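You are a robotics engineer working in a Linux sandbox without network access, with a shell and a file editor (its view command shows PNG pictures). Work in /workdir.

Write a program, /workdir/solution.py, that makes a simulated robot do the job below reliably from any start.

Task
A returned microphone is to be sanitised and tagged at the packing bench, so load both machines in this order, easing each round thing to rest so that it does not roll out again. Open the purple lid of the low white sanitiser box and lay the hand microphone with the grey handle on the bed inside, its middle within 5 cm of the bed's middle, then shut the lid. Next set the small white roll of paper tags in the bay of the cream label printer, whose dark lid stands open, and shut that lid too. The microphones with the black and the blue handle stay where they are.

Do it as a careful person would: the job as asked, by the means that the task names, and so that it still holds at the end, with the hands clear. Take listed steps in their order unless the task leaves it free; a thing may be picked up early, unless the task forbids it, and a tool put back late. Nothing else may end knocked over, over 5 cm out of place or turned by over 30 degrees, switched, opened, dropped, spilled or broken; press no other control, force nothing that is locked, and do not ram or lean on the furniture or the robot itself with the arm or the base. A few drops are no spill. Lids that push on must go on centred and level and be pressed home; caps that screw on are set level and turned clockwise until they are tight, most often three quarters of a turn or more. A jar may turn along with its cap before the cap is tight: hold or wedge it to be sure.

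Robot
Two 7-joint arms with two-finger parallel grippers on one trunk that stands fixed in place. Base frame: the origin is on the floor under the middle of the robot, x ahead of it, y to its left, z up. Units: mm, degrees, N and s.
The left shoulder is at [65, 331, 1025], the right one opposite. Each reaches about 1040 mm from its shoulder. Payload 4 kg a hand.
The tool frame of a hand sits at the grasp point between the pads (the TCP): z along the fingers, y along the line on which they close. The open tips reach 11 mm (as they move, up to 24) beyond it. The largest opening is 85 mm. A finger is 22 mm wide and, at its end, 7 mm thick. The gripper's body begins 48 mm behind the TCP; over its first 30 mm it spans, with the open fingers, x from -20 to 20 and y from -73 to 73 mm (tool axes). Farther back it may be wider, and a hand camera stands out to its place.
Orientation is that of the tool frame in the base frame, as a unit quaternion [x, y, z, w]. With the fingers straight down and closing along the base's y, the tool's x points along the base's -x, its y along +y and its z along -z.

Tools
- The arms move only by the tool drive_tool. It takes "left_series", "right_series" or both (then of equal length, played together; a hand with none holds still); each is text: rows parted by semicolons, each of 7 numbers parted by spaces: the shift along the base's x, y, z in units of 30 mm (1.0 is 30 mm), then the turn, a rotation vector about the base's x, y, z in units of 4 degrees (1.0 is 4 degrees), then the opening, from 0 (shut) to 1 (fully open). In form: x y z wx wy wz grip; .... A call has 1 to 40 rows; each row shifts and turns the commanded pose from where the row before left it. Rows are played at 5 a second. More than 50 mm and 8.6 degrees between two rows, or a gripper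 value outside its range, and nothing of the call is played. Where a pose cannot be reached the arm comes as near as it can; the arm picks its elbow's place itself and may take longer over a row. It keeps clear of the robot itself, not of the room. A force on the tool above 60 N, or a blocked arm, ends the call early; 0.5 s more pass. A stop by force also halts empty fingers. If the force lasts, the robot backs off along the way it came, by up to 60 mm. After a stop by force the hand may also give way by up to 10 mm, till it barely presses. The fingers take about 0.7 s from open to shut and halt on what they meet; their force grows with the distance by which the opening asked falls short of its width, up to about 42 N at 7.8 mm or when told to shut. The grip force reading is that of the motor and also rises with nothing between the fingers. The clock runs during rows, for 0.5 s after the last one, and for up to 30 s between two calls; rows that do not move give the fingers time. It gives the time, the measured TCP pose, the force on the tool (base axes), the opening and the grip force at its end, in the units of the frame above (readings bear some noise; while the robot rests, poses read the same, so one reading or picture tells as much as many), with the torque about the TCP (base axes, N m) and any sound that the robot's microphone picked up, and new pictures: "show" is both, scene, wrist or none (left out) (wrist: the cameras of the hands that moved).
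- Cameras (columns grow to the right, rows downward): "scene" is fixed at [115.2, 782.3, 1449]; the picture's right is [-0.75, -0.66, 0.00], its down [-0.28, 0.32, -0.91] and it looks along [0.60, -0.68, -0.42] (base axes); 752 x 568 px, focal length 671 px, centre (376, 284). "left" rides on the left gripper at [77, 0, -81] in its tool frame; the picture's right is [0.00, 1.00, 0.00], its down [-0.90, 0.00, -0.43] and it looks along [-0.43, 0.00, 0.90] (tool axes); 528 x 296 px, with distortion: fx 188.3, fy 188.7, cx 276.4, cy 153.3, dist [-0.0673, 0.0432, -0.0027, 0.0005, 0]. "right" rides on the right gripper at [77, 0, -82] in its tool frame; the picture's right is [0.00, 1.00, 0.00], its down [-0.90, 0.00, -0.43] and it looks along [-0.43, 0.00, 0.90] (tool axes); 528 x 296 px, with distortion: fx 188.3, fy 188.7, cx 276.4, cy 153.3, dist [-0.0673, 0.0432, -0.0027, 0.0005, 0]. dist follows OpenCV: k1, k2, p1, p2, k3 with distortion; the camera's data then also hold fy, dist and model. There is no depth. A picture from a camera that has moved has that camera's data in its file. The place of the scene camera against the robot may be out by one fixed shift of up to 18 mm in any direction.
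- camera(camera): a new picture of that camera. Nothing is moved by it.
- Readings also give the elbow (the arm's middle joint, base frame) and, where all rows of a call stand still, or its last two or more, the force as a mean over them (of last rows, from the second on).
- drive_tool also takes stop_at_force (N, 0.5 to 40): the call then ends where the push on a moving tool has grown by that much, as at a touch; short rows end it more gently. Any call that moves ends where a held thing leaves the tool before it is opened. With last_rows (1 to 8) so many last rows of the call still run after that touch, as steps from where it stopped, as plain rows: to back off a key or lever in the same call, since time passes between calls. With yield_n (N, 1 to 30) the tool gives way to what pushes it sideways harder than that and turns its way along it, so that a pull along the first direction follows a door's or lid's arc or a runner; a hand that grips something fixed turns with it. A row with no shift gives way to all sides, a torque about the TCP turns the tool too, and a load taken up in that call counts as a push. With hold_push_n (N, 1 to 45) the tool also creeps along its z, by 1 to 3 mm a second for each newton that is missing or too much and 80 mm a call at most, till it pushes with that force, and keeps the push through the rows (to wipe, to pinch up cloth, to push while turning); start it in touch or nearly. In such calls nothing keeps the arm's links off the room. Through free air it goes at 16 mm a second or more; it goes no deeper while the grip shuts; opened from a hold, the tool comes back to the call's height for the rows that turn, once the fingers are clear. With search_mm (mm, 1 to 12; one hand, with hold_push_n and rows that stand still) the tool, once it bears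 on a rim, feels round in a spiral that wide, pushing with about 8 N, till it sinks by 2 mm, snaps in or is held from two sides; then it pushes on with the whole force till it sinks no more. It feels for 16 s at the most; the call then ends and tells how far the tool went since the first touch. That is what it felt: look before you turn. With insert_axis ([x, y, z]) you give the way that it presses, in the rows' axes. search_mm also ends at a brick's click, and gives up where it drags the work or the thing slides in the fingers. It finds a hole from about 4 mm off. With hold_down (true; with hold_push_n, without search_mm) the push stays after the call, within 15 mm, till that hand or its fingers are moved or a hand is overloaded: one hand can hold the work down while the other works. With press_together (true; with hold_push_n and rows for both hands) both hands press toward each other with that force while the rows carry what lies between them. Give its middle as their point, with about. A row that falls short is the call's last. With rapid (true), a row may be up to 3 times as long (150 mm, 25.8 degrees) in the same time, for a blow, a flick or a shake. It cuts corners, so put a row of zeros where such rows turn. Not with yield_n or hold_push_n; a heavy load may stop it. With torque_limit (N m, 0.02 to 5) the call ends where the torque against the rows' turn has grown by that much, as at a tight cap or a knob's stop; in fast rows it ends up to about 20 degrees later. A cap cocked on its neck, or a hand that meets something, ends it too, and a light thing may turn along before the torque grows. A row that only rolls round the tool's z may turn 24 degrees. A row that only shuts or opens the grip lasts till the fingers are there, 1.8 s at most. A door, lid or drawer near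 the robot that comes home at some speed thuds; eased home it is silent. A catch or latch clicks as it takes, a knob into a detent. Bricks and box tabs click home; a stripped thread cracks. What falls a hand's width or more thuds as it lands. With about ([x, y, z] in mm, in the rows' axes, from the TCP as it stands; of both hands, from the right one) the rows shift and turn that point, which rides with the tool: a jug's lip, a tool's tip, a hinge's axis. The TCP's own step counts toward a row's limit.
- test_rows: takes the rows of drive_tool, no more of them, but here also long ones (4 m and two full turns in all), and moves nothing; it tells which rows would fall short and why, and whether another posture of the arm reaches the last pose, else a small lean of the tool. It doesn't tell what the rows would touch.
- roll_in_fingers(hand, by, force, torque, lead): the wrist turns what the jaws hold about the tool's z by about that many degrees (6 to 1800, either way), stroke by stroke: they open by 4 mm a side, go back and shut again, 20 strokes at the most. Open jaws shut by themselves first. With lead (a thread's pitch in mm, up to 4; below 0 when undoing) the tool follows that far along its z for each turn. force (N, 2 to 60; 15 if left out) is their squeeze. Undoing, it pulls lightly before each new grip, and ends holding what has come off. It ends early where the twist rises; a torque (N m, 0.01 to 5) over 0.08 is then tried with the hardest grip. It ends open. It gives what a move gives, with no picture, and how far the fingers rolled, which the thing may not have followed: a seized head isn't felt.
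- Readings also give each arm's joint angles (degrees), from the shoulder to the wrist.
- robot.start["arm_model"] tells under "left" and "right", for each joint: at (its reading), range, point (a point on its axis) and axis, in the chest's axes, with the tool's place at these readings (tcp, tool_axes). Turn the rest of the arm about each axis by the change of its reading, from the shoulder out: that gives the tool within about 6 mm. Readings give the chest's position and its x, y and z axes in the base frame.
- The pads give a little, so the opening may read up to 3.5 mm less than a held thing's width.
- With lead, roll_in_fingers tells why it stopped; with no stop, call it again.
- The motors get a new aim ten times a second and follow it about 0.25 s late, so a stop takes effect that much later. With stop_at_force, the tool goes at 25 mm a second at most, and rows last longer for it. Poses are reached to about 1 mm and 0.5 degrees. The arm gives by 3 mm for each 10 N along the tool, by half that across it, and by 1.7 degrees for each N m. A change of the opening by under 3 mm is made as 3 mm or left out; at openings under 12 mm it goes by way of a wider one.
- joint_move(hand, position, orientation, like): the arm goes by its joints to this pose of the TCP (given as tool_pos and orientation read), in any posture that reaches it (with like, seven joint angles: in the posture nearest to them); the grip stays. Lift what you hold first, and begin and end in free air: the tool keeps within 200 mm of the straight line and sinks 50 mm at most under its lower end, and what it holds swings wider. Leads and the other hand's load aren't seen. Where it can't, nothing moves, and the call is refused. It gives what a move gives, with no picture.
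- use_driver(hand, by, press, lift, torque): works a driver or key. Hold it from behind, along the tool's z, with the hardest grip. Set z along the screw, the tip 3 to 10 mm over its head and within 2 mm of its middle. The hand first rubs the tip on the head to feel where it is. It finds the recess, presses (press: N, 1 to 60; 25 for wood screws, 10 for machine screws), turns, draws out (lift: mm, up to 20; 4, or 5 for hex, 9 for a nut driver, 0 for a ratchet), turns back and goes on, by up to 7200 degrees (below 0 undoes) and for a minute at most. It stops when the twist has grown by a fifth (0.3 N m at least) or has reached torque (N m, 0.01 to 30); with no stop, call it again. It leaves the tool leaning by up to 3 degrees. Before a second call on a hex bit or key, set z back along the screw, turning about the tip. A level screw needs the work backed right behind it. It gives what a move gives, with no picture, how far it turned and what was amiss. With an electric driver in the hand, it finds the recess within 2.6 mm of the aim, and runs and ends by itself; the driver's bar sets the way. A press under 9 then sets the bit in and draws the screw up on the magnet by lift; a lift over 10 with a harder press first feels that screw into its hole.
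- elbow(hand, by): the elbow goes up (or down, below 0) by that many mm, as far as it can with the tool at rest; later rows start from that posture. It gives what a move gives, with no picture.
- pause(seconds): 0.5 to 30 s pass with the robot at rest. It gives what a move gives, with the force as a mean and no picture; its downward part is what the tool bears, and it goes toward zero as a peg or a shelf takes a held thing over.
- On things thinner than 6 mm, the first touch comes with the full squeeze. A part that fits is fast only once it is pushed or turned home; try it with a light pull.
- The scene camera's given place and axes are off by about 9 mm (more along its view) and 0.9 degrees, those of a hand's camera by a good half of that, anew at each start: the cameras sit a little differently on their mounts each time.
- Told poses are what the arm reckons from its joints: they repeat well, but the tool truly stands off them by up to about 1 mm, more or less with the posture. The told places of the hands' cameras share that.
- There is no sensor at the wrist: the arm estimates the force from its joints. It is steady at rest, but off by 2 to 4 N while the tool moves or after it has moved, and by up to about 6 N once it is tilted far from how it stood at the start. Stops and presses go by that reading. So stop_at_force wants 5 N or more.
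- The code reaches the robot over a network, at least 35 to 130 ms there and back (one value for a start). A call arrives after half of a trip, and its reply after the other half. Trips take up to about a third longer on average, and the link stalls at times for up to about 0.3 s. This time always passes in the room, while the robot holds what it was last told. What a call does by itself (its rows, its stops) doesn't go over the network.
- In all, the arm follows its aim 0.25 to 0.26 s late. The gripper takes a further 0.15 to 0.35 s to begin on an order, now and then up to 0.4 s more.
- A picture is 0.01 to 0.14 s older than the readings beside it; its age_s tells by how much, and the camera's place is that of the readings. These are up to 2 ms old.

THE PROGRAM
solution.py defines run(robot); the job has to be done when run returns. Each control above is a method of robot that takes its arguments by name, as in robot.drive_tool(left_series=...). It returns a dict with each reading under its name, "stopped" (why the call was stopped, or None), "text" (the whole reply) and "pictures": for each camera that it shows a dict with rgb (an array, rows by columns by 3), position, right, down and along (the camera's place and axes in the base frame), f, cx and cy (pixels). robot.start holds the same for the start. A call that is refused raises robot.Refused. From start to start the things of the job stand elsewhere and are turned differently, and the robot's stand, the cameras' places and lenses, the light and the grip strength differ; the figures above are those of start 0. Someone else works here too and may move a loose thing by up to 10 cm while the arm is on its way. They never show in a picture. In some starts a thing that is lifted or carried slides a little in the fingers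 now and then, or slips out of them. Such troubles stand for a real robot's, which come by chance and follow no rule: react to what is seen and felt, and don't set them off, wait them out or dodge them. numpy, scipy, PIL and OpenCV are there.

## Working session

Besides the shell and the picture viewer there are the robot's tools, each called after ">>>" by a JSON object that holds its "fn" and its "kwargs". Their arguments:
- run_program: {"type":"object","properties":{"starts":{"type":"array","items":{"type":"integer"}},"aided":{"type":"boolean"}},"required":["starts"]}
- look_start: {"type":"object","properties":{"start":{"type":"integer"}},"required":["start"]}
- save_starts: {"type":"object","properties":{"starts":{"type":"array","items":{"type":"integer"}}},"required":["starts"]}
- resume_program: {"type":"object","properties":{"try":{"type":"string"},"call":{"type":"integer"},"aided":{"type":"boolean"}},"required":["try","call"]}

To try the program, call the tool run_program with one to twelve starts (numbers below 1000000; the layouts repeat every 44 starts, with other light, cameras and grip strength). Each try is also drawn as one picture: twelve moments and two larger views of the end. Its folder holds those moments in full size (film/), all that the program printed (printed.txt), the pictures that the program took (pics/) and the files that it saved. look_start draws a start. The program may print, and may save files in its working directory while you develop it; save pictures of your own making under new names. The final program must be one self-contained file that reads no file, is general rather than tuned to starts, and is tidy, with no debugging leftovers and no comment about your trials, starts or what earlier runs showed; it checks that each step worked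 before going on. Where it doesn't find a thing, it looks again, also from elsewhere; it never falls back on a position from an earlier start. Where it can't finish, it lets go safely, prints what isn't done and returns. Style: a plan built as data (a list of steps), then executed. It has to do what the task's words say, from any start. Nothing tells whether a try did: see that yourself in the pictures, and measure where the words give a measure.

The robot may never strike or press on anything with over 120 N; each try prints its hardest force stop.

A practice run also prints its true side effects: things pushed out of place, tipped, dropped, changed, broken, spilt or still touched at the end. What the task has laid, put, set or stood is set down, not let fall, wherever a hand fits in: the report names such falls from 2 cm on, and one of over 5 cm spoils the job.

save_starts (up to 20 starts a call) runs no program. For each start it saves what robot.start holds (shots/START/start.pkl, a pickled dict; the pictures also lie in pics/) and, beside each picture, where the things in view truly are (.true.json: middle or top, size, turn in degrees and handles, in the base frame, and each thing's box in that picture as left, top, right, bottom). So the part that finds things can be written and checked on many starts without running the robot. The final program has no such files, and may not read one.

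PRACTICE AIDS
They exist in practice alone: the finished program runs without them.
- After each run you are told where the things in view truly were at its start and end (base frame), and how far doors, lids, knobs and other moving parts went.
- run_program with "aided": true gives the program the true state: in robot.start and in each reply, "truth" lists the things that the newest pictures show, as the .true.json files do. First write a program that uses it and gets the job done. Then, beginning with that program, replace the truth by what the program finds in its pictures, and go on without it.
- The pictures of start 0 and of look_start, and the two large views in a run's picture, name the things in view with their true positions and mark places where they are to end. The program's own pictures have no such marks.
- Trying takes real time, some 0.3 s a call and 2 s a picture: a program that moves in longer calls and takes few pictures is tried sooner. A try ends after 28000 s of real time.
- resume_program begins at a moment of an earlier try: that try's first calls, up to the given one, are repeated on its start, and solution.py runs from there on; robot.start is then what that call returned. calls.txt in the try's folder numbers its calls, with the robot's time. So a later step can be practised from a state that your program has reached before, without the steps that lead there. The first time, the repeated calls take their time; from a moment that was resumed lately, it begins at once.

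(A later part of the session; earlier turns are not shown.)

```bash
cd /workdir; ls; ls runs | tail -30; cat src/f_job.py
```

```text
__pycache__
dev
pics
runs
shots
solution.py
src
src_old
src_v1
start0
019_start91
019_start92
019_start93
019_start94
019_start96
020_start140
020_start93
020_start96
021_start1012
021_start1015
021_start1017
021_start1020
021_start1029
021_start1031
021_start1033
021_start1046
021_start1054
021_start1055
022_start2025
022_start2026
022_start2028
022_start2030
022_start2031
022_start2033
022_start2036
022_start2037
022_start2044
022_start2049
022_start2053
022_start2060


# ------------------------------------------------------- the work at a machine

class View(NamedTuple):
    """A way to look at a point on a machine's middle line."""
    ahead: float  # x of the point in the machine's frame
    distance: float
    heading: float
    tilt: float


FRONT_VIEWS = [View(-105, 265, 0, 50), View(-105, 265, 0, 62)]
SIDE_VIEWS = [View(-135, 245, 70, 25), View(-135, 245, -70, 25)]
DECK_VIEWS = [View(-110, 240, 0, 30), FRONT_VIEWS[0], *SIDE_VIEWS]
BENCH_VIEWS = [View(-400, 300, 0, 25), View(-350, 270, 50, 25), View(-350, 270, -50, 25)]
ALL_VIEWS = BENCH_VIEWS[:1] + DECK_VIEWS + BENCH_VIEWS[1:]
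TURNING_PLACE = np.array([-390.0, 0, 0])  # bare bench in front of a machine
OPEN, HALF_SHUT, SHUT = 97.0, 50.0, 2.5  # lid angles


class Station:
    """A machine as it was last seen, and the hand that works at it."""

    def __init__(self, machine, hands):
        self.machine, self.hands = machine, hands
        self.thing = machine.load  # the model of the load as it was last seen to lie
        self.hand = self.pose = self.angle = None
        self.tried = []  # holds on the load; one that has failed is less welcome the next time

    def note(self, values):
        self.pose, self.angle = upright(*values[:2], BENCH, values[2]), min(values[3], 100)

    def picture(self, view):
        target = self.pose.place([view.ahead, 0, 55])
        return self.hand.look_at(target, view.distance, self.pose.yaw + view.heading, view.tilt)

    def get_ready(self):
        for hand in self.hands:
            hand.unwind()

    def leave(self):
        self.hand.move(self.hand.rest_pose())

    # ---- finding the machine

    def survey(self):
        """The machine's rough place, from the hands at rest; they turn outward if they do not see it."""
        places = grid(upright(0, 0, BENCH, 0), (-300, 1300), (-1300, 1300), [0], range(-48, 49, 8), 12)
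        places = places[np.abs(np.hypot(*places.T[:2]) - 950) < 300]
        places[:, 3] += bearing(places.T)
        for outward in (0, 45, 20, -20):
            found = []
            for hand in self.hands:
                hand.move(hand.rest_pose(outward), opening=FULL_OPENING)
                found.append(self.machine.spot(hand.picture(), places, self.machine.found_at))
            share, values = max(found, key=lambda entry: entry[0])
            if share > 0.6:
                return values
        raise Trouble(f"the {self.machine.name} is nowhere in view")

    def respot(self, picture):
        """Look for the machine afresh, all round the place where it was seen."""
        places = grid(self.pose, (-120, 121), (-120, 121), [0], range(-24, 25, 6), 10)
        return self.machine.spot(picture, places, self.angle)[1]

    def locate(self):
        """Find the machine, then fix its place and the camera's mount from three sides."""
        self.note(self.survey())
        seat = self.pose.place(self.machine.seat)
        self.hand = min(self.hands, key=lambda hand: np.linalg.norm(seat - hand.shoulder))
        pictures = [self.picture(FRONT_VIEWS[0])]
        values = self.respot(pictures[0])
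        self.note(values)
        pictures += [self.picture(view) for view in SIDE_VIEWS]

        def shape(trial):
            for picture in pictures:
                picture.correct(trial[4:])
            return self.machine.shape(trial)

        values = fit(shape, [*values, *self.hand.mount], [10, 10, 3, 3, 3, 3, 6, 0.3, 0.3, 0.3],
                     pictures, (14, 10, 6, 4, 3, 2))
        if np.mean([support(shape(values), picture) for picture in pictures]) < 0.65:
            raise Trouble(f"the views of the {self.machine.name} do not agree")
        self.note(values)
        self.hand.mount = values[4:]

    def look(self):
        """See where the machine stands now and how far its lid is open.  Gives the picture."""
        for view in FRONT_VIEWS:
            picture = self.picture(view)
            share, values = self.machine.measure(picture, [*self.pose.at[:2], self.pose.yaw])
            if share < 0.6:
                share, values = self.machine.measure(picture, self.respot(picture))
            if share >= 0.6:
                self.note(values)
                return picture
        raise Trouble(f"the {self.machine.name} and its lid cannot be made out")

    # ---- the lid

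    def at_lid(self, angle, out, up, tilts, local):
        """The tool pose that puts a point of the tool on a point given from the lid's upper front edge."""
        machine = self.machine
        point = machine.lid_frame(self.pose, angle).place([-machine.depth - out, 0, machine.height + up])
        poses = (tool_pose(point, pointing(self.pose.yaw, tilt), local) for tilt in tilts)
        return self.hand.eased(min(poses, key=self.hand.strain), point)

    def open_lid(self):
        """Raise the lid with the shut fingertips under its tab."""
        self.look()
        if self.angle > OPEN - 7:
            return
        arc = [self.at_lid(angle, 15.5, -13, [50], (fingertip(0) - 5) * Z)
               for angle in np.linspace(self.angle - 9, OPEN, 27)]
        self.hand.move(arc[0].backed(50), opening=0)
        self.hand.move(*arc, speed=SLOW, touch=12)
        self.hand.move(self.hand.aim.backed(70), speed=CARRY)
        self.look()
        if self.angle < OPEN - 7:
            raise Trouble(f"the lid stands at {self.angle:.0f} degrees")

    def pull_lid(self):
        """Pinch the tab by its edges and draw the lid half way down."""
        arc = [self.at_lid(angle, 15, -3, range(45, 71), (fingertip(44) - 10) * Z)
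               for angle in np.linspace(self.angle, HALF_SHUT, 13)]
        self.hand.move(arc[0].backed(45), opening=62)
        if not self.hand.move(arc[0], speed=SLOW, touch=10):
            self.hand.grip(40)
            with suppress(Slip):  # the tab turns between the pads and may slide out on the way
                self.hand.move(*arc[1:], speed=SLOW)
            self.hand.grip(62)
        self.hand.move(self.hand.aim.backed(50), speed=CARRY)

    def push_lid(self):
        """Ease the lid home with the shut fingertips on its top."""
        tip = np.array([-FINGER_HALF_WIDTH, 0, fingertip(0)])
        arc = [self.at_lid(angle, -5, 0, [35], tip) for angle in (*np.linspace(self.angle + 12, 8, 12), -4)]
        self.hand.move(arc[0].shifted(30 * Z), arc[0], speed=CARRY, opening=0)
        if not self.hand.move(*arc[1:-1], speed=SLOW, touch=10):
            self.hand.move(arc[-1], speed=CREEP / 3.5, touch=10)
        self.hand.move(self.hand.aim.backed(50), speed=CARRY)

    def shut_lid(self):
        self.look()
        for _ in range(4):
            if self.angle > HALF_SHUT + 8:
                self.pull_lid()
            else:
                self.push_lid()
            stray = self.thing.sight(self.look(), self.places(self.thing, (-260, 0)))
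            if stray is not None and np.linalg.norm(stray.at - self.seats()[0].at) > 45:
                raise Trouble(f"the {self.thing.name} has left its seat")
            if self.angle < SHUT:
                return
        raise Trouble(f"the lid stands at {self.angle:.0f} degrees")

    # ---- the load

    def seats(self):
        """The poses in which the load may rest in the machine or, if it has fallen over, on the turning place."""
        place, yaws = (TURNING_PLACE, (90, -90)) if self.thing.tumbles else (self.machine.seat, self.machine.seatings)
        return [self.pose.carry(upright(*(place + self.thing.rest * Z), yaw)) for yaw in yaws]

    def misfit(self, pose, goal):
        """The turn that brings the load's axis from one pose into line with another."""
        return swing(pose.axes @ self.thing.axis, goal.axes @ self.thing.axis)

    def is_seated(self, pose):
        distance, angle = self.machine.leeway
        return any(np.linalg.norm(pose.at - seat.at) < distance and np.linalg.norm(self.misfit(pose, seat)) < angle
                   for seat in self.seats())

    def places(self, thing, xs):
        """The places where a thing may lie within that span of the machine's x."""
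        return np.vstack([grid(self.pose, np.clip(floor.xs, *xs), floor.ys, [floor.height + thing.rest], thing.yaws, 6)
                          for floor in self.machine.floors])

    def search(self, views, upsets=()):
        """The load's pose, and the picture that shows it.  The upsets are looked for if it is not seen upright."""
        picture = cache(self.picture)
        for thing, view in product((self.machine.load, *upsets), views):
            pose = thing.sight(picture(view), self.places(thing, (view.ahead - 150, view.ahead + 200)))
            if pose is not None:
                self.thing = thing
                return pose, picture(view)
        raise Trouble(f"the {self.thing.name} is nowhere in view")

    def awkwardness(self, tool, lying, rise):
        """A cost for holding the lying load so, and raising it: for reach, the floor and the open lid."""
        half = self.thing.width / 2 + FINGER_THICKNESS
        tips = tool.place(list(product((-FINGER_HALF_WIDTH, FINGER_HALF_WIDTH), (-half, half),
                                       [fingertip(self.thing.width)])))
        too_deep = lying.at[2] - self.thing.rest + 1.5 - tips[:, 2].min()
        corners = self.machine.lid_frame(self.pose, self.angle).local(tool.place(HAND_CORNERS))
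        in_lid = corners[corners[:, 0] > -self.machine.depth - 50, 2].max(initial=-99) + 18
        winding = abs(wrap(tool.yaw - bearing(tool.at - self.hand.shoulder)))
        lean = np.degrees(np.arccos(min(-tool.axes[2, 2], 1)))
        strain = max(self.hand.strain(tool), self.hand.strain(tool.shifted(rise * Z)))
        return (0.6 * strain + 10 * max(too_deep, 0) + max(in_lid, 0)
                + 0.02 * winding + 0.2 * max(winding - 110, 0) + 0.1 * lean)

    def clutter(self, tool, lying, picture, wood):
        """A cost for fingers that come down on something other than bare bench."""
        ys = self.thing.width / 2 + np.array([12, 18, 26])
        spots = tool.place(list(product((-13, 0, 13), [*ys, *-ys], [fingertip(self.thing.width)])))
        spots[:, 2] = lying.at[2]
        return 3 * np.sum(np.linalg.norm(picture.tones(spots)[:, 1:] - wood[1:], axis=1) > 0.25)

    def choose_grip(self, lying, picture):
        """The easiest way to move the load: the hold in the load's frame, the tool's pose at a seat, that seat."""
        wood = np.median(picture.tones(grid(lying, (-150, 150), (-150, 150), [0], [0], 10)[:, :3]), axis=0)
        spins = [Pose(np.zeros(3), turn(self.thing.axis, angle)) for angle in self.thing.spins]
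        seats, ways = self.seats(), []
        for cost, grip in self.thing.grips:
            holds = [spin.carry(grip) for spin in spins]
            takes = [(self.awkwardness(lying.carry(hold), lying, 75)
                      + self.clutter(lying.carry(hold), lying, picture, wood)
                      + 2 * sum(np.trace(old.axes.T @ hold.axes) > 2.97 for old in self.tried), hold) for hold in holds]
            puts = [(self.awkwardness(seat.carry(hold), seat, 10), seat.carry(hold), seat)
                    for seat in seats for hold in holds]
            take, put = (min(options, key=lambda option: option[0]) for options in (takes, puts))
            ways.append((cost + take[0] + put[0], take[1], *put[1:]))
        return min(ways, key=lambda way: way[0])[1:]

    def follow(self, lying):
        """Where the load lies now, and whether it has stayed where it was."""
        heights = [BENCH + floor.height + self.thing.rest for floor in self.machine.floors]
        seen = self.thing.follow(self.hand.picture(), lying, heights)
        if seen is None:
            raise Trouble(f"the {self.thing.name} is no longer where it was seen")
        return seen, np.linalg.norm(seen.at - lying.at) + np.linalg.norm(self.misfit(seen, lying)) / 2 < 5

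    def reach(self, *poses):
        """Bring the open fingers round the load, feeling for anything in their way."""
        self.hand.move(*poses, speed=SLOW, touch=10)
        if np.linalg.norm(self.hand.pose.at - poses[-1].at) > 6:
            raise Trouble("the fingers met something on the way down")

    def clasp(self):
        hand, width = self.hand, self.thing.width
        hand.grip(width - 12)
        if not -6 < hand.width - width < 5:
            raise Trouble(f"the fingers shut to {hand.width:.0f} mm")
        hand.taken_at = hand.pose

    def take(self, lying, hold):
        """Come down round the load, looking on the way, and grip it.  Gives its pose."""
        hand = self.hand
        hand.move(lying.carry(hold).backed(75).shifted(self.pose.axes @ [-50, 0, 50]))
        for _ in range(5):
            hand.move(lying.carry(hold).backed(75), speed=CARRY, opening=self.thing.width + 19)
            lying, still = self.follow(lying)
            if not still:
                continue
            self.reach(lying.carry(hold).backed(50), lying.carry(hold))
            lying, still = self.follow(lying)
            if still:
                self.clasp()
                return lying
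            hand.move(hand.aim.backed(75), speed=SLOW)
        raise Trouble(f"the {self.thing.name} does not lie still")

    def put(self, lying, release, seat):
        """Carry the load over its seat, see how it sits in the fingers, and lower it till it rests."""
        hand = self.hand
        held = hand.pose.inverse().carry(lying)
        level = BENCH + self.machine.seat[2] + self.thing.rest + 33  # of its middle, clear of the deck
        over = release.shifted((level - seat.at[2]) * Z)
        hand.move(hand.aim.shifted(max(level - lying.at[2], 30) * Z), speed=SLOW)
        hand.move(over.shifted(-60 * self.pose.axes[:, 0]), over, speed=CARRY)
        seen = self.thing.follow(hand.picture(), hand.pose.carry(held))
        if seen is not None:
            held = hand.pose.inverse().carry(seen)
        axes = turn(self.misfit(release.carry(held), seat), 1) @ release.axes
        foot = tool_pose(seat.at, axes, held.place(-self.thing.rest * Z))  # it rolls back onto the side it lay on
        release = foot.at_height(tool_pose(seat.at, axes, held.at).at[2])
        hand.move(release.shifted(28 * Z), release.shifted(18 * Z), speed=SLOW, touch=10)
        hand.move(release.shifted(-15 * Z), speed=CREEP, touch=5)
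        if hand.pose.at[2] > release.at[2] + 14:
            raise Trouble(f"the {self.thing.name} met something above its seat")
        hand.let_go()

    def bring(self, lying, picture):
        """Take the load from where the picture shows it and set it on its seat."""
        hold, release, seat = self.choose_grip(lying, picture)
        self.tried.append(hold)
        self.put(self.take(lying, hold), release, seat)

    def load(self):
        lying, picture = self.search(ALL_VIEWS)
        if self.is_seated(lying):
            return
        self.bring(lying, picture)
        if not self.is_seated(self.search(DECK_VIEWS)[0]):
            raise Trouble(f"the {self.thing.name} does not lie in its seat")

    # ---- a load that has fallen over

    def tumble(self):
        """Turn the load over on the turning place, a quarter turn with each grip."""
        hand, width = self.hand, self.thing.width
        start, end, aloft = 55, -35, 50  # the hand's tilts, and the height of the load's middle between them

        def tool(height, tilt):
            axes = pointing(self.pose.yaw - 90 * hand.side, tilt)
            return tool_pose(self.pose.place(TURNING_PLACE + height * Z), axes, (fingertip(width) - 3) * Z)

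        hand.move(tool(aloft, start).backed(50), opening=width + 19)
        for before, after in zip((self.thing.rest, *self.thing.tumbles), self.thing.tumbles):
            self.reach(tool(before, start))
            self.clasp()
            hand.move(tool(aloft, start), tool(aloft, end), tool(after + 8, end), speed=SLOW)
            hand.move(tool(after - 8, end), speed=CREEP, touch=5)
            hand.taken_at = None
            hand.grip(width + 19)
        hand.let_go()

    def right_load(self):
        """See that the load lies the right way up; if it has fallen over, turn it back."""
        for _ in range(3):
            lying, picture = self.search(ALL_VIEWS, self.machine.upsets)
            if not self.thing.tumbles:
                return
            self.bring(lying, picture)
            self.tumble()
        raise Trouble(f"the {self.thing.name} has not come to lie the right way up")


# -------------------------------------------------------------------- the plan

class Step(NamedTuple):
    words: str
    machine: Machine
    action: Callable
    tries: int = 3
    back: int = 0  # how many earlier steps are done again after a failure


PLAN = [
    Step("raise the hands to look", SANITISER, Station.get_ready),
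    Step("find the sanitiser", SANITISER, Station.locate),
    Step("open the sanitiser's lid", SANITISER, Station.open_lid),
    Step("lay the grey microphone on the bed", SANITISER, Station.load, tries=9),
    Step("shut the sanitiser's lid", SANITISER, Station.shut_lid, back=2),
    Step("draw the hand clear of the sanitiser", SANITISER, Station.leave),
    Step("find the printer", PRINTER, Station.locate),
    Step("see that the printer's lid is open", PRINTER, Station.open_lid),
    Step("see that the tag roll lies the right way up", PRINTER, Station.right_load, tries=6),
    Step("set the tag roll in the bay", PRINTER, Station.load, tries=9, back=1),
    Step("shut the printer's lid", PRINTER, Station.shut_lid, back=3),
    Step("draw the hand clear of the printer", PRINTER, Station.leave),
]


def run(robot):
    hands = [Hand(robot, "left"), Hand(robot, "right")]
    stations = {machine: Station(machine, hands) for machine in (SANITISER, PRINTER)}
    tries_left = [step.tries for step in PLAN]
    index = 0
    while index < len(PLAN):
        step = PLAN[index]
        try:
            step.action(stations[step.machine])
        except Trouble as trouble:
            print(f"Could not {step.words}: {trouble}.")
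            for hand in hands:
                hand.withdraw()
            tries_left[index] -= 1
            if not tries_left[index]:
                print("Not done: " + "; ".join(step.words for step in PLAN[index:]) + ".")
                return
            index -= step.back
        else:
            index += 1
    print("Both machines are loaded and shut.")
```

```bash
cd /workdir; ls runs/022_start2060 runs/022_start2060/pics | head -120; cat runs/022_start2060/printed.txt; cat runs/022_start2060/calls.txt | cut -c1-200 | head -150
```

```text
runs/022_start2060:
calls.txt
film
film.png
pics
printed.txt
solution.py

runs/022_start2060/pics:
000_left.json
000_left.png
000_right.json
000_right.png
000_scene.json
000_scene.png
007_left.json
007_left.png
011_right.json
011_right.png
015_right.json
015_right.png
019_right.json
019_right.png
023_right.json
023_right.png
026_right.json
026_right.png
036_right.json
036_right.png
040_right.json
040_right.png
045_right.json
045_right.png
049_right.json
049_right.png
056_right.json
056_right.png
065_right.json
065_right.png
069_right.json
069_right.png
080_right.json
080_right.png
090_right.json
090_right.png
095_left.json
095_left.png
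098_right.json
098_right.png
102_right.json
102_right.png
105_right.json
105_right.png
109_right.json
109_right.png
112_right.json
112_right.png
116_right.json
116_right.png
119_right.json
119_right.png
123_right.json
123_right.png
127_right.json
127_right.png
140_right.json
140_right.png
144_right.json
144_right.png
148_right.json
148_right.png
159_right.json
159_right.png
163_right.json
163_right.png
166_right.json
166_right.png
169_right.json
169_right.png
173_right.json
173_right.png
176_right.json
176_right.png
179_right.json
179_right.png
184_right.json
184_right.png
195_right.json
195_right.png
198_right.json
198_right.png
202_right.json
202_right.png
205_right.json
205_right.png
216_right.json
216_right.png
219_right.json
219_right.png
223_right.json
223_right.png
226_right.json
226_right.png
229_right.json
229_right.png
233_right.json
233_right.png
237_right.json
237_right.png
240_right.json
240_right.png
251_right.json
251_right.png
254_right.json
254_right.png
257_right.json
257_right.png
261_right.json
261_right.png
264_right.json
Could not set the tag roll in the bay: it slipped out of the right hand.
Could not set the tag roll in the bay: the fingers met something on the way down.
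Could not see that the tag roll lies the right way up: the fingers met something on the way down.
Could not set the tag roll in the bay: the fingers met something on the way down.
Could not set the tag roll in the bay: the fingers met something on the way down.
Could not see that the tag roll lies the right way up: the fingers met something on the way down.
Could not set the tag roll in the bay: the fingers met something on the way down.
Could not set the tag roll in the bay: the fingers met something on the way down.
Could not set the tag roll in the bay: the fingers met something on the way down.
Could not set the tag roll in the bay: the fingers met something on the way down.
Could not set the tag roll in the bay: the fingers met something on the way down.
Not done: set the tag roll in the bay; shut the printer's lid; draw the hand clear of the printer.
1 9.2 s joint_move
2 15.5 s joint_move
3 16.3 s drive_tool
4 17.4 s pause
5 17.4 s camera
6 20.5 s drive_tool
7 21.6 s pause
8 21.6 s camera
9 28.1 s drive_tool
10 29.1 s pause
11 29.2 s camera
12 33.5 s drive_tool
13 34.5 s pause
14 34.6 s camera
15 40.0 s drive_tool
16 41.0 s pause
17 41.1 s camera
18 43.8 s drive_tool
19 44.9 s pause
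20 44.9 s camera
21 47.7 s drive_tool
22 57.4 s drive_tool
23 61.4 s drive_tool
24 62.8 s drive_tool
25 64.7 s drive_tool
26 65.8 s pause
27 65.8 s camera
28 69.3 s drive_tool
29 70.4 s pause
30 70.4 s camera
31 76.9 s drive_tool
32 79.0 s drive_tool
33 80.1 s pause
34 80.1 s camera
35 84.0 s drive_tool
36 85.0 s pause
37 85.1 s camera
38 86.3 s drive_tool
39 89.3 s drive_tool
40 93.2 s drive_tool
41 94.3 s pause
42 94.3 s camera
43 96.0 s drive_tool
44 98.8 s drive_tool
45 100.7 s drive_tool
46 102.4 s drive_tool
47 105.8 s drive_tool
48 106.9 s pause
49 106.9 s camera
50 111.6 s drive_tool
51 112.7 s pause
52 112.8 s camera
53 116.4 s drive_tool
54 119.5 s drive_tool
55 121.1 s drive_tool
56 124.3 s drive_tool
57 125.9 s drive_tool
58 127.0 s drive_tool
59 128.6 s drive_tool
60 129.6 s pause
61 129.7 s camera
62 136.8 s drive_tool
63 142.0 s drive_tool
64 150.6 s drive_tool
65 152.5 s drive_tool
66 153.7 s drive_tool
67 155.2 s drive_tool
68 156.2 s pause
69 156.3 s camera
70 163.8 s drive_tool
71 164.7 s drive_tool
72 165.7 s pause
73 165.8 s camera
74 168.6 s drive_tool
75 169.6 s pause
76 169.7 s camera
77 175.3 s drive_tool
78 176.3 s pause
79 176.4 s camera
80 181.0 s drive_tool
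81 182.0 s pause
82 182.1 s camera
83 187.1 s drive_tool
84 188.1 s pause
85 188.2 s camera
86 192.0 s drive_tool
87 193.0 s pause
88 193.1 s camera
89 196.8 s drive_tool
90 197.8 s pause
91 197.9 s camera
92 199.6 s drive_tool
93 200.7 s pause
94 200.8 s camera
95 204.9 s drive_tool
96 206.2 s drive_tool
97 207.3 s pause
98 207.3 s camera
99 211.0 s drive_tool
100 212.0 s pause
101 212.1 s camera
102 213.5 s drive_tool
103 216.1 s drive_tool
104 218.6 s drive_tool
105 219.3 s drive_tool
106 220.1 s joint_move
107 221.3 s drive_tool
108 223.1 s drive_tool
109 226.8 s drive_tool
110 229.1 s joint_move
111 232.2 s drive_tool
112 233.3 s pause
113 233.3 s camera
114 235.0 s drive_tool
115 236.1 s pause
116 236.2 s camera
117 241.3 s drive_tool
118 242.7 s drive_tool
119 243.8 s pause
120 243.8 s camera
121 246.2 s drive_tool
122 247.0 s drive_tool
123 247.8 s joint_move
124 249.2 s drive_tool
125 250.8 s drive_tool
126 254.1 s drive_tool
127 256.2 s joint_move
128 258.6 s drive_tool
129 259.6 s pause
130 259.7 s camera
131 263.4 s drive_tool
132 264.5 s pause
133 264.5 s camera
134 267.5 s drive_tool
135 268.6 s pause
136 268.6 s camera
137 274.0 s drive_tool
138 275.0 s pause
139 275.1 s camera
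140 281.0 s drive_tool
141 282.0 s pause
142 282.1 s camera
143 287.4 s drive_tool
144 288.5 s pause
145 288.6 s camera
146 293.4 s drive_tool
147 294.4 s pause
148 294.5 s camera
149 301.9 s drive_tool
150 303.3 s drive_tool
```

View /workdir/runs/022_start2060/film.png

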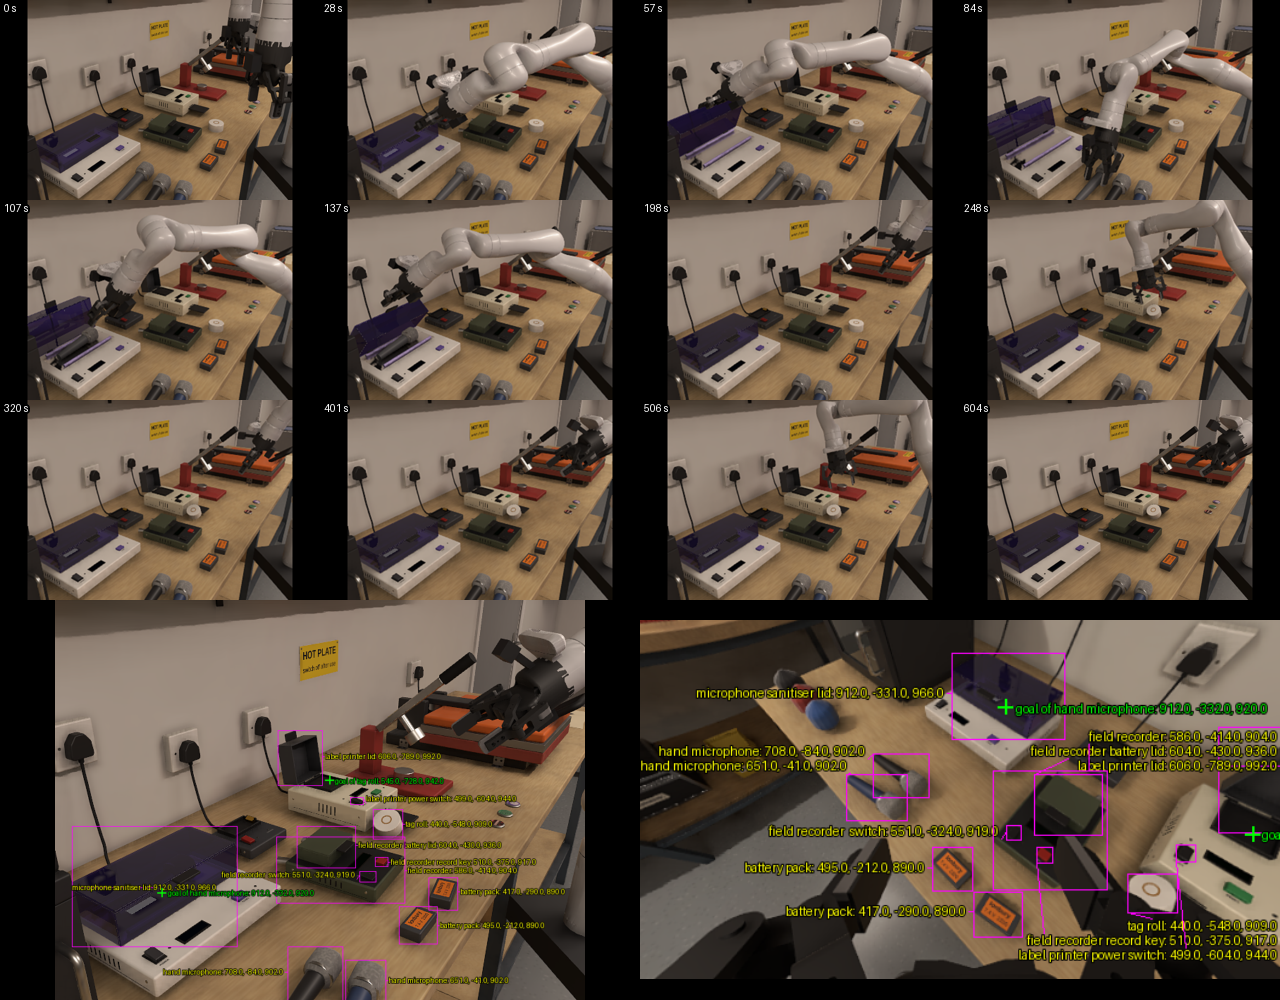

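```bash
cd /workdir; cat src/a_base.py src/b_hand.py src/e_models.py
```

```text
"""Load the microphone sanitiser, then the label printer, and shut both lids.

Everything is found by the hand cameras: the outline of a model is slid over the
bench, then fitted to the picture's edges.  The job is the list PLAN at the end of
the file; each step looks first, acts, and checks its result before the next starts.

Units are mm, degrees, N and s, in the robot's base frame unless said otherwise.
"""
from contextlib import suppress
from dataclasses import dataclass, replace
from functools import cache
from itertools import product
from typing import Callable, NamedTuple

import cv2
import numpy as np
from scipy.optimize import least_squares
from scipy.spatial.transform import Rotation

BENCH = 880.0  # height of the bench top
X, Y, Z = np.eye(3)


class Trouble(Exception):
    """Something did not go as meant; the step may be tried again."""


class Slip(Trouble):
    """What the fingers held has left them."""


# ------------------------------------------------------------------ geometry

def turn(axis, angle):
    """The matrix of a turn about a unit axis."""
    return Rotation.from_rotvec(np.asarray(axis) * angle, degrees=True).as_matrix()


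def turn_of(matrix):
    """The rotation vector of a matrix."""
    return Rotation.from_matrix(matrix).as_rotvec(degrees=True)


def unit(vector):
    return vector / np.maximum(np.linalg.norm(vector, axis=-1, keepdims=True), 1e-9)


def swing(start, end):
    """The rotation vector of the least turn from one unit vector to another."""
    return unit(np.cross(start, end)) * np.degrees(np.arccos(np.clip(start @ end, -1, 1)))


def wrap(angle):
    return (angle + 180) % 360 - 180


def bearing(vector):
    return np.degrees(np.arctan2(vector[1], vector[0]))


class Pose(NamedTuple):
    """A frame: its origin, and its axes as the columns of a matrix."""
    at: np.ndarray
    axes: np.ndarray

    def place(self, local):
        return self.at + np.asarray(local) @ self.axes.T

    def local(self, point):
        return (np.asarray(point) - self.at) @ self.axes

    def carry(self, inner):
        """The base-frame pose of a frame that is given in this one."""
        return Pose(self.place(inner.at), self.axes @ inner.axes)

    def inverse(self):
        return Pose(-self.at @ self.axes, self.axes.T)

    def shifted(self, by):
        return Pose(self.at + by, self.axes)

    def at_height(self, z):
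        return self.shifted((z - self.at[2]) * Z)

    def backed(self, distance):
        """A tool pose drawn back along its fingers."""
        return self.shifted(-distance * self.axes[:, 2])

    @property
    def yaw(self):
        return bearing(self.axes[:, 0])


def upright(x, y, z, yaw):
    return Pose(np.array([x, y, z], float), turn(Z, yaw))


def pointing(heading, tilt):
    """Tool axes with the fingers leant from straight down toward a heading, camera on top."""
    return turn(Z, heading) @ turn(Y, -tilt) @ np.diag([1.0, -1.0, -1.0])


def tool_pose(point, axes, local):
    """The tool pose that puts a point of the tool (local) on a point of the room."""
    return Pose(point - axes @ local, axes)


# --------------------------------------------------------------------- hands

FULL_OPENING = 85.0
FINGER_HALF_WIDTH = 11.0
FINGER_THICKNESS = 7.0
CAMERA_AT = np.array([77.0, 0.0, -81.0])  # in the tool frame
WRIST_AT = np.array([0.0, 0.0, -310.0])
HAND_CORNERS = np.array([(x, side * y, z) for side in (1, -1) for xs, y, z in [
    ((-20, 20), 66, -48), ((-53, 97), 25, -70), ((-53, 97), 25, -105), ((-45, 45), 45, -150)] for x in xs])
NEAR, FAR = 320.0, 705.0  # easy distances of the wrist from the shoulder
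FAST, CARRY, SLOW, CREEP = 150.0, 100.0, 50.0, 10.0  # mm/s


def fingertip(opening):
    """How far the fingertips reach beyond the tool point: they swing forward as they shut."""
    return np.sqrt(57.15 ** 2 - (opening / 2 - 4.9) ** 2) - 32.5


class Hand:
    """One arm: where it stands, where it was told to be, and its moves."""

    def __init__(self, robot, name):
        self.robot, self.name = robot, name
        self.side = 1 if name == "left" else -1
        joints = robot.start["arm_model"][name]["point"]
        self.shoulder = np.array(robot.start["chest position"]) + [*joints[0][:2], joints[1][2]]
        self.read(robot.start)
        self.aim, self.opening = self.pose, FULL_OPENING
        self.mount = np.zeros(6)  # how the camera sits off its told place
        self.taken_at = None  # the pose in which a held thing was taken up

    def read(self, reply):
        self.pose = Pose(np.array(reply[f"{self.name}_tool_pos"], float),
                         Rotation.from_quat(reply[f"{self.name}_orientation"]).as_matrix())
        self.width = reply[f"{self.name}_width"]

    def strain(self, pose):
        """By how much a pose lies outside the arm's easy reach."""
        distance = np.linalg.norm(pose.place(WRIST_AT) - self.shoulder)
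        return max(distance - FAR, NEAR - distance, 0.0)

    def eased(self, pose, pivot):
        """The pose, turned about a point by the least angle that brings it into easy reach."""
        arm, line = pose.place(WRIST_AT) - pivot, self.shoulder - pivot
        a, b = np.linalg.norm(arm), np.linalg.norm(line)
        wanted = np.clip(np.linalg.norm(arm - line), NEAR, FAR)
        now, then = np.degrees(np.arccos(np.clip(
            [arm @ line / (a * b), (a * a + b * b - wanted ** 2) / (2 * a * b)], -1, 1)))
        change = turn(unit(np.cross(arm, line)), now - then)
        return Pose(pivot + change @ (pose.at - pivot), change @ pose.axes)

    def lean_and_roll(self, pose):
        """Tool axes as a lean from straight down and a roll that does not wind up the wrist."""
        lean = swing(-Z, pose.axes[:, 2])
        outward = bearing(pose.at - self.shoulder)
        heading = bearing(turn(lean, -1) @ pose.axes[:, 0])
        return np.append(lean[:2], outward + wrap(heading - outward))

    def path(self, poses, speed):
        """The poses, one for each row, on straight lines from the present aim through the given ones."""
        steps = [self.aim]
        for goal in poses:
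            start = steps[-1]
            first, last = self.lean_and_roll(start), self.lean_and_roll(goal)
            count = max(np.linalg.norm(goal.at - start.at) * 5 / speed,
                        np.linalg.norm(last - first) / (7.0 if speed >= FAST else 5.0), 1)
            for part in np.linspace(0, 1, int(np.ceil(count)) + 1)[1:]:
                lean_x, lean_y, heading = first + part * (last - first)
                steps.append(Pose(start.at + part * (goal.at - start.at),
                                  turn([lean_x, lean_y, 0], 1) @ pointing(heading, 0)))
        return steps

    def series(self, steps):
        rows = [[*(b.at - a.at) / 30, *turn_of(b.axes @ a.axes.T) / 4, self.opening / FULL_OPENING]
                for a, b in zip(steps, steps[1:])]
        return {f"{self.name}_series": "; ".join(" ".join(f"{v:.5f}" for v in row) for row in rows)}

    def call(self, control, **arguments):
        """Use a control of the robot; tell whether it ended at a touch that was asked for."""
        try:
            reply = control(**arguments)
        except self.robot.Refused as refusal:
            raise Trouble(f"the {self.name} arm refused a move: {refusal}") from refusal
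        self.read(reply)
        stopped = reply["stopped"]
        if not stopped:
            return False
        self.aim = self.pose
        if "as much as was asked" in stopped:
            return True
        if "left the tool" in stopped:
            self.taken_at = None
            raise Slip(f"it slipped out of the {self.name} hand")
        raise Trouble(f"the {self.name} arm {stopped}")

    def move(self, *poses, speed=FAST, opening=None, touch=None):
        """Go through the poses.  With touch (N), stop at a contact and tell whether there was one."""
        if opening is not None:
            self.opening = float(np.clip(opening, 0, FULL_OPENING))
        steps = self.path(poses, speed)
        options = {} if touch is None else {"stop_at_force": touch}
        for first in range(0, len(steps) - 1, 40):
            part = steps[first:first + 41]
            if self.call(self.robot.drive_tool, **self.series(part), **options):
                return True
            self.aim = part[-1]
        miss = np.linalg.norm(self.pose.at - self.aim.at)
        twist = np.linalg.norm(turn_of(self.pose.axes @ self.aim.axes.T))
        if miss > 2.5 or twist > 1.5:
            self.aim = self.pose
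        if miss > 12 or twist > 6:
            raise Trouble(f"the {self.name} hand fell {miss:.0f} mm and {twist:.0f} degrees short")
        return False

    def grip(self, opening):
        self.move(self.aim, opening=opening)

    def let_go(self):
        """Open a little and back off along the fingers."""
        self.taken_at = None
        self.grip(self.width + 10)
        self.move(self.aim.backed(50), speed=SLOW)

    def rest_pose(self, outward=0.0):
        """High and near the trunk, the camera looking out over the bench."""
        out = turn(Z, self.side * outward) @ [360, -80 * self.side, 0]
        return Pose(self.shoulder * [1, 1, 0] + out + (BENCH + 320) * Z, pointing(self.side * outward, 55))

    def unwind(self):
        """Go to the rest pose by the joints, from near it, with the elbow up and the wrist straight."""
        pose = self.rest_pose()
        like = [-self.side * float(bearing(pose.place(WRIST_AT) - self.shoulder)), 0, 0, 100, 0, 45, 0]
        self.call(self.robot.joint_move, hand=self.name, position=pose.at.tolist(), like=like,
                  orientation=Rotation.from_matrix(pose.axes).as_quat().tolist())
        self.aim = self.pose

    def withdraw(self):
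        """After a trouble: set a held thing back where it was taken up, let go and come to rest."""
        if self.taken_at is not None:
            with suppress(Trouble):
                clear = self.aim.shifted(15 * Z)
                self.move(clear, self.taken_at.at_height(clear.at[2]), speed=SLOW)
            with suppress(Trouble):
                self.move(self.aim.at_height(BENCH), speed=CREEP, touch=6)
        with suppress(Trouble):
            if self.pose.at[2] < BENCH + 250:
                self.let_go()
        with suppress(Trouble):
            self.move(self.rest_pose())
        with suppress(Trouble):
            if np.linalg.norm(self.pose.at - self.rest_pose().at) < 100:
                self.unwind()

    def picture(self):
        self.call(self.robot.pause, seconds=0.5)  # till the arm has come to rest
        shot = self.robot.camera(camera=self.name)["pictures"][self.name]
        return Picture(shot, self.pose, self.width, self.mount)

    def look_at(self, target, distance, heading, tilt):
        """A picture with the target in its middle, from that distance."""
        sight = turn(Y, -25.5) @ Z
        pose = tool_pose(target, pointing(heading, tilt), CAMERA_AT + distance * sight)
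        self.move(self.eased(pose, target), opening=FULL_OPENING)
        return self.picture()


# -------------------------------------------------------- models of the things

DARK = (0.6, 0.6, 0.6, 0.0)
PALE = (0.0, -0.4, -0.9, 0.0)
PURPLE = (0.55, 0.8, 0.0, 0.0)
GREEN = (0.8, 0.25, 0.55, 0.0)
GREY = (0.55, 0.0, -0.55, 1.0)
BROWN = (0.0, 0.5, 0.9, 0.0)


def grid(frame, xs, ys, heights, yaws, step):
    """Rows of x, y, z and yaw over a patch that is given in a level frame."""
    rows = np.array(np.meshgrid(np.arange(*xs, step), np.arange(*ys, step), heights, yaws), float).reshape(4, -1).T
    return np.column_stack([frame.place(rows[:, :3]), rows[:, 3] + frame.yaw])


@dataclass(frozen=True, eq=False)
class Thing:
    """A loose round thing.  Its frame is at its middle, and level when it lies flat."""
    name: str
    parts: list
    mask: list  # the parts by which it is first looked for
    rest: float  # height of its middle over what it lies on
    axis: np.ndarray  # about which it is round
    yaws: range  # the ways in which it can lie that look different
    width: float  # between the pads
    grips: list  # pairs of a cost and a tool pose in its frame
    spins: range  # turns of a grip about its axis
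    is_wanted: Callable  # tells it from its like, given a picture and a pose
    sure: float  # the least support with which it counts as seen
    tumbles: tuple = ()  # if it has fallen over: the height of its middle after each quarter turn back

    def fitted(self, picture, guess, spread):
        def posed(values):
            return guess.carry(Pose(values[:3], turn(values[3:], 1)))

        def shape(values):
            pose = posed(values)
            return [part.posed(pose) for part in self.parts]

        reach = np.clip(spread[0] * picture.scale(guess.at), 4, 20).round()
        values = fit(shape, np.zeros(6), np.array(spread, float), [picture], (reach, reach // 2 + 2, 3, 2))
        return support(shape(values), picture), posed(values)

    def settle(self, picture, guess, heights, lean):
        """The support for the best pose near a guess, and that pose: level at one of the heights if that fits."""
        spread = np.where(self.axis, 0.01, (lean, lean, 8))  # a turn about its own axis does not show
        shares, pose = self.fitted(picture, guess, (8, 8, 8, *spread))
        for height in heights:
            if abs(pose.at[2] - height) < 12:
                level = upright(*pose.at[:2], height, pose.yaw)
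                flat = self.fitted(picture, level, (6, 6, 0.01, 0.01, 0.01, spread[2]))
                if flat[0].mean() > shares.mean() - 0.1:
                    return flat
        return shares, pose

    def sight(self, picture, places):
        """Its pose if it lies at about one of the places; else None."""
        found = []
        for x, y, z, yaw in scan(picture, self.mask, places, 6, 16):
            shares, pose = self.settle(picture, upright(x, y, z, yaw), [z], lean=15)
            score = shares.mean() - 0.05 * (abs(pose.at[2] - z) > 0.5)  # it is likelier to lie level
            if score > self.sure and self.is_wanted(picture, pose):
                found.append((score, pose))
        return max(found, key=lambda entry: entry[0])[1] if found else None

    def follow(self, picture, guess, heights=()):
        """Its pose in a close view, where part of it may be hidden; None if it is not near the guess."""
        shares, pose = self.settle(picture, guess, heights, lean=4)
        return pose if shares.max() > 0.6 and np.linalg.norm(pose.at - guess.at) < 25 else None


def has_grey_handle(picture, pose):
    """The grey handle is nearly as light as the head and of much the same hue."""
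    handle, head = (picture.tones(pose.place(list(product(np.linspace(*span, 6), ys, [z]))))
                    for span, ys, z in [((-60, 20), range(-6, 7, 3), 8), ((46, 66), range(-10, 11, 5), 17)])
    if min(len(handle), len(head)) < 10:
        return False
    change = handle - np.median(head, axis=0)
    return np.quantile(change[:, 0], 0.2) > -0.33 and -0.22 < np.median(change[:, 1]) < -0.02


def is_white(picture, pose):
    """Nothing else in the picture is much lighter than the roll."""
    own = picture.tones(pose.place(list(product((-11, 0, 11), repeat=3))))[:, 0]
    lightest = np.nanquantile(np.log(picture.rgb) @ TONES[:, 0], 0.9)
    return len(own) > 9 and np.median(own) > lightest - 0.12


def microphone_grips():
    """Across the handle, best next to the head and with the fingertips well past its axis."""
    for heading, lean, back, depth in product((180, 0), range(0, 41, 8), (0, 20, 40), (15, 13, 11, 9, 6)):
        slant = np.radians(lean)
        along = 26 - back - FINGER_HALF_WIDTH / np.cos(slant) - 16 * np.tan(slant)
        cost = 15 - depth + back / 4 + (heading == 0)
        yield cost, tool_pose(along * X, pointing(heading, lean), (fingertip(31) - depth) * Z)


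def roll_grips():
    """Across the roll, with the fingertips high enough to clear the rim of the bay."""
    for tilt in range(20, 51, 3):
        slant = np.radians(tilt)
        depth = (13 - FINGER_HALF_WIDTH * np.sin(slant)) / np.cos(slant)
        yield 0, tool_pose(7 * Z, pointing(0, tilt), (fingertip(62) - depth) * Z)


LYING = Pose(np.zeros(3), turn(Y, 86.2))  # the microphone rests on its head and its tail
HANDLE = turned([(-77.2, 10.1), (31, 15.7)], GREY).posed(LYING)
HEAD = turned([(30, 17.4), (38, 22.6), (70.8, 22.6), (76.7, 16)], GREY).posed(LYING)
MICROPHONE = Thing(
    "grey microphone", parts=[HANDLE, HEAD], mask=[HANDLE, HEAD],
    rest=22, axis=X, yaws=range(0, 360, 10),
    width=31, grips=list(microphone_grips()), spins=range(-36, 37, 4), is_wanted=has_grey_handle, sure=0.67)

FACE = turned([(15, 30.6)], GREY)
CORE = [turned([(15, 11.9)], BROWN), turned([(15, 8.9)], -np.array(BROWN))]
ROLL = Thing(
    "tag roll", parts=[FACE, *CORE], mask=[FACE],
    rest=15, axis=Z, yaws=range(1),
    width=61.5, grips=list(roll_grips()), spins=range(0, 360, 10), is_wanted=lambda picture, pose: True, sure=0.72)

DRUM = turned([(-15, 30.6), (15, 30.6)], GREY)  # the core shows on the upper face only
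ROLL_UPSIDE_DOWN = replace(ROLL, parts=[DRUM], is_wanted=is_white, tumbles=(30.6, 15))

WHEEL = DRUM.posed(Pose(np.zeros(3), turn(Y, 90)))
ROLL_ON_EDGE = replace(
    ROLL, parts=[WHEEL], mask=[WHEEL], rest=30.6, axis=X, yaws=range(0, 180, 15),
    grips=[(0, tool_pose(np.zeros(3), pointing(heading, tilt), (fingertip(62) - 8) * Z))
           for heading, tilt in product((0, 180), (0, 15, 30))],
    spins=range(-30, 31, 10), is_wanted=is_white, sure=0.85, tumbles=(15,))


class Floor(NamedTuple):
    """A level on or against which a thing may come to lie, in a machine's frame."""
    height: float
    xs: tuple
    ys: tuple


BARE_BENCH = Floor(0, (-550, 50), (-320, 320))


@dataclass(frozen=True, eq=False)
class Machine:
    """A box with a hinged lid.  Its frame lies on the bench under the hinge, x away from its front."""
    name: str
    body: list  # the deck and what is on it
    lid: list  # shell and tab, about the hinge
    hinge: float  # height of the hinge
    depth: float  # of the lid, from the hinge to its front face
    height: float  # of the lid
    found_at: float  # the lid's angle before the job
    floors: tuple
    load: Thing
    upsets: tuple  # the load as it looks when it has fallen over
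    seat: np.ndarray  # middle of the place where the load rests
    seatings: tuple  # the yaws at which the load may lie there
    leeway: tuple  # how far it may lie off the seat, in mm and in degrees

    def lid_frame(self, pose, angle):
        return pose.carry(Pose(self.hinge * Z, turn(Y, angle)))

    def shape(self, values):
        """Its parts, given x, y, yaw and the lid's angle."""
        pose = upright(*values[:2], BENCH, values[2])
        frame = self.lid_frame(pose, values[3])
        return [part.posed(pose) for part in self.body] + [part.posed(frame) for part in self.lid]

    def spot(self, picture, places, angle):
        """The support for the likeliest of the places, and x, y, yaw and the lid's angle there."""
        found = []
        mask = [part.posed(upright(0, 0, -BENCH, 0)) for part in self.shape([0, 0, 0, angle])]
        for x, y, _, yaw in scan(picture, mask, places, 8, 4):
            values = fit(self.shape, [x, y, yaw, angle], [10, 10, 5, 2], [picture], (5, 3, 2))
            found.append((support(self.shape(values), picture).mean(), values))
        return max(found, key=lambda entry: entry[0])

    def measure(self, picture, values):
        """Refine a known place and find the lid's angle afresh; with the support for deck and lid."""
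        found = []
        for angle in range(0, 101, 3):
            trial = fit(self.shape, [*values[:3], angle], [3, 3, 1, 3], [picture], (5, 3, 2))
            *body, shell, tab = support(self.shape(trial), picture)
            found.append((min(np.median(body) + 0.3, shell + 0.3 * tab), trial))
        return max(found, key=lambda entry: entry[0])


SANITISER = Machine(
    "sanitiser",
    body=[block((-209.5, 8.5), (-138.5, 138.5), (37.7, 39), PALE),
          block((-189.7, -169), (12.4, 67), (40, 42), DARK),  # display
          block((-183, -163), (-82.5, -57), (40, 43.7), PURPLE),  # start key
          block((-190, -159.5), (99.5, 118.5), (40, 44.5), DARK)],  # power switch
    lid=[block((-119.5, -1), (-123.7, 123.7), (-1.8, 59.4), PURPLE),
         block((-140, -120), (-21.5, 21.5), (57, 59.2), DARK)],
    hinge=44, depth=120, height=60, found_at=0,
    floors=(BARE_BENCH, Floor(40, (-260, 10), (-190, 190))),
    load=MICROPHONE, upsets=(), seat=np.array([-60.0, 0, 40]), seatings=(90, -90), leeway=(28, 15))

PRINTER = Machine(
    "printer",
    body=[block((-209.7, 7.5), (-78.8, 78.8), (57.8, 58.5), PALE),
          block((-153.7, -135), (-30, 30), (60, 60.5), DARK),  # display
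          block((-187, -169), (-34, -6), (60, 62.8), GREEN),  # print key
          block((-184.3, -154.3), (44.5, 64.5), (60, 62.5), DARK),  # power switch
          block((-89.3, -10), (-39.6, 39.6), (60, 66.3), DARK)],  # bay
    lid=[block((-98.8, -1.3), (-54.1, 54.1), (-2, 40.3), DARK),
         block((-118.3, -99.8), (-21.4, 21.4), (35.3, 40.5), DARK)],
    hinge=64, depth=100, height=41, found_at=100,
    floors=(BARE_BENCH, Floor(26, (-310, -210), (-50, 50)), Floor(62, (-230, 10), (-100, 100))),
    load=ROLL, upsets=(ROLL_UPSIDE_DOWN, ROLL_ON_EDGE), seat=np.array([-50.0, 0, 62]), seatings=(0,), leeway=(7, 6))
```

```bash
cd /workdir; ls runs/022_start2060/pics/*.png | wc -l; ls runs/022_start2060/pics/*.png | sed 's/.*\///' | tr '\n' ' '; cat > dev/mont.py <<'EOF'
import sys, cv2, numpy as np
d=sys.argv[1]; sc=float(sys.argv[2]); cols=int(sys.argv[3]); names=sys.argv[4:]
ims=[]
for n in names:
    im=cv2.imread(f"{d}/{n}.png"); im=cv2.resize(im,None,fx=sc,fy=sc,interpolation=cv2.INTER_CUBIC)
    cv2.putText(im,n,(5,20),0,0.6,(0,255,255),2); ims.append(im)
while len(ims)%cols: ims.append(ims[0]*0)
cv2.imwrite('/workdir/dev/m.png',np.vstack([np.hstack(ims[i:i+cols]) for i in range(0,len(ims),cols)]))
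EOF
python dev/mont.py runs/022_start2060/pics 1.0 3 140_right 144_right 148_right 159_right 163_right 166_right 169_right 173_right 176_right 179_right 184_right 195_right
```

```text
77
000_left.png 000_right.png 000_scene.png 007_left.png 011_right.png 015_right.png 019_right.png 023_right.png 026_right.png 036_right.png 040_right.png 045_right.png 049_right.png 056_right.png 065_right.png 069_right.png 080_right.png 090_right.png 095_left.png 098_right.png 102_right.png 105_right.png 109_right.png 112_right.png 116_right.png 119_right.png 123_right.png 127_right.png 140_right.png 144_right.png 148_right.png 159_right.png 163_right.png 166_right.png 169_right.png 173_right.png 176_right.png 179_right.png 184_right.png 195_right.png 198_right.png 202_right.png 205_right.png 216_right.png 219_right.png 223_right.png 226_right.png 229_right.png 233_right.png 237_right.png 240_right.png 251_right.png 254_right.png 257_right.png 261_right.png 264_right.png 267_right.png 270_right.png 275_right.png 285_right.png 288_right.png 293_right.png 296_right.png 306_right.png 309_right.png 314_right.png 324_right.png 327_right.png 332_right.png 335_right.png 345_right.png 348_right.png 353_right.png 363_right.png 366_right.png 370_right.png 374_right.png 
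```

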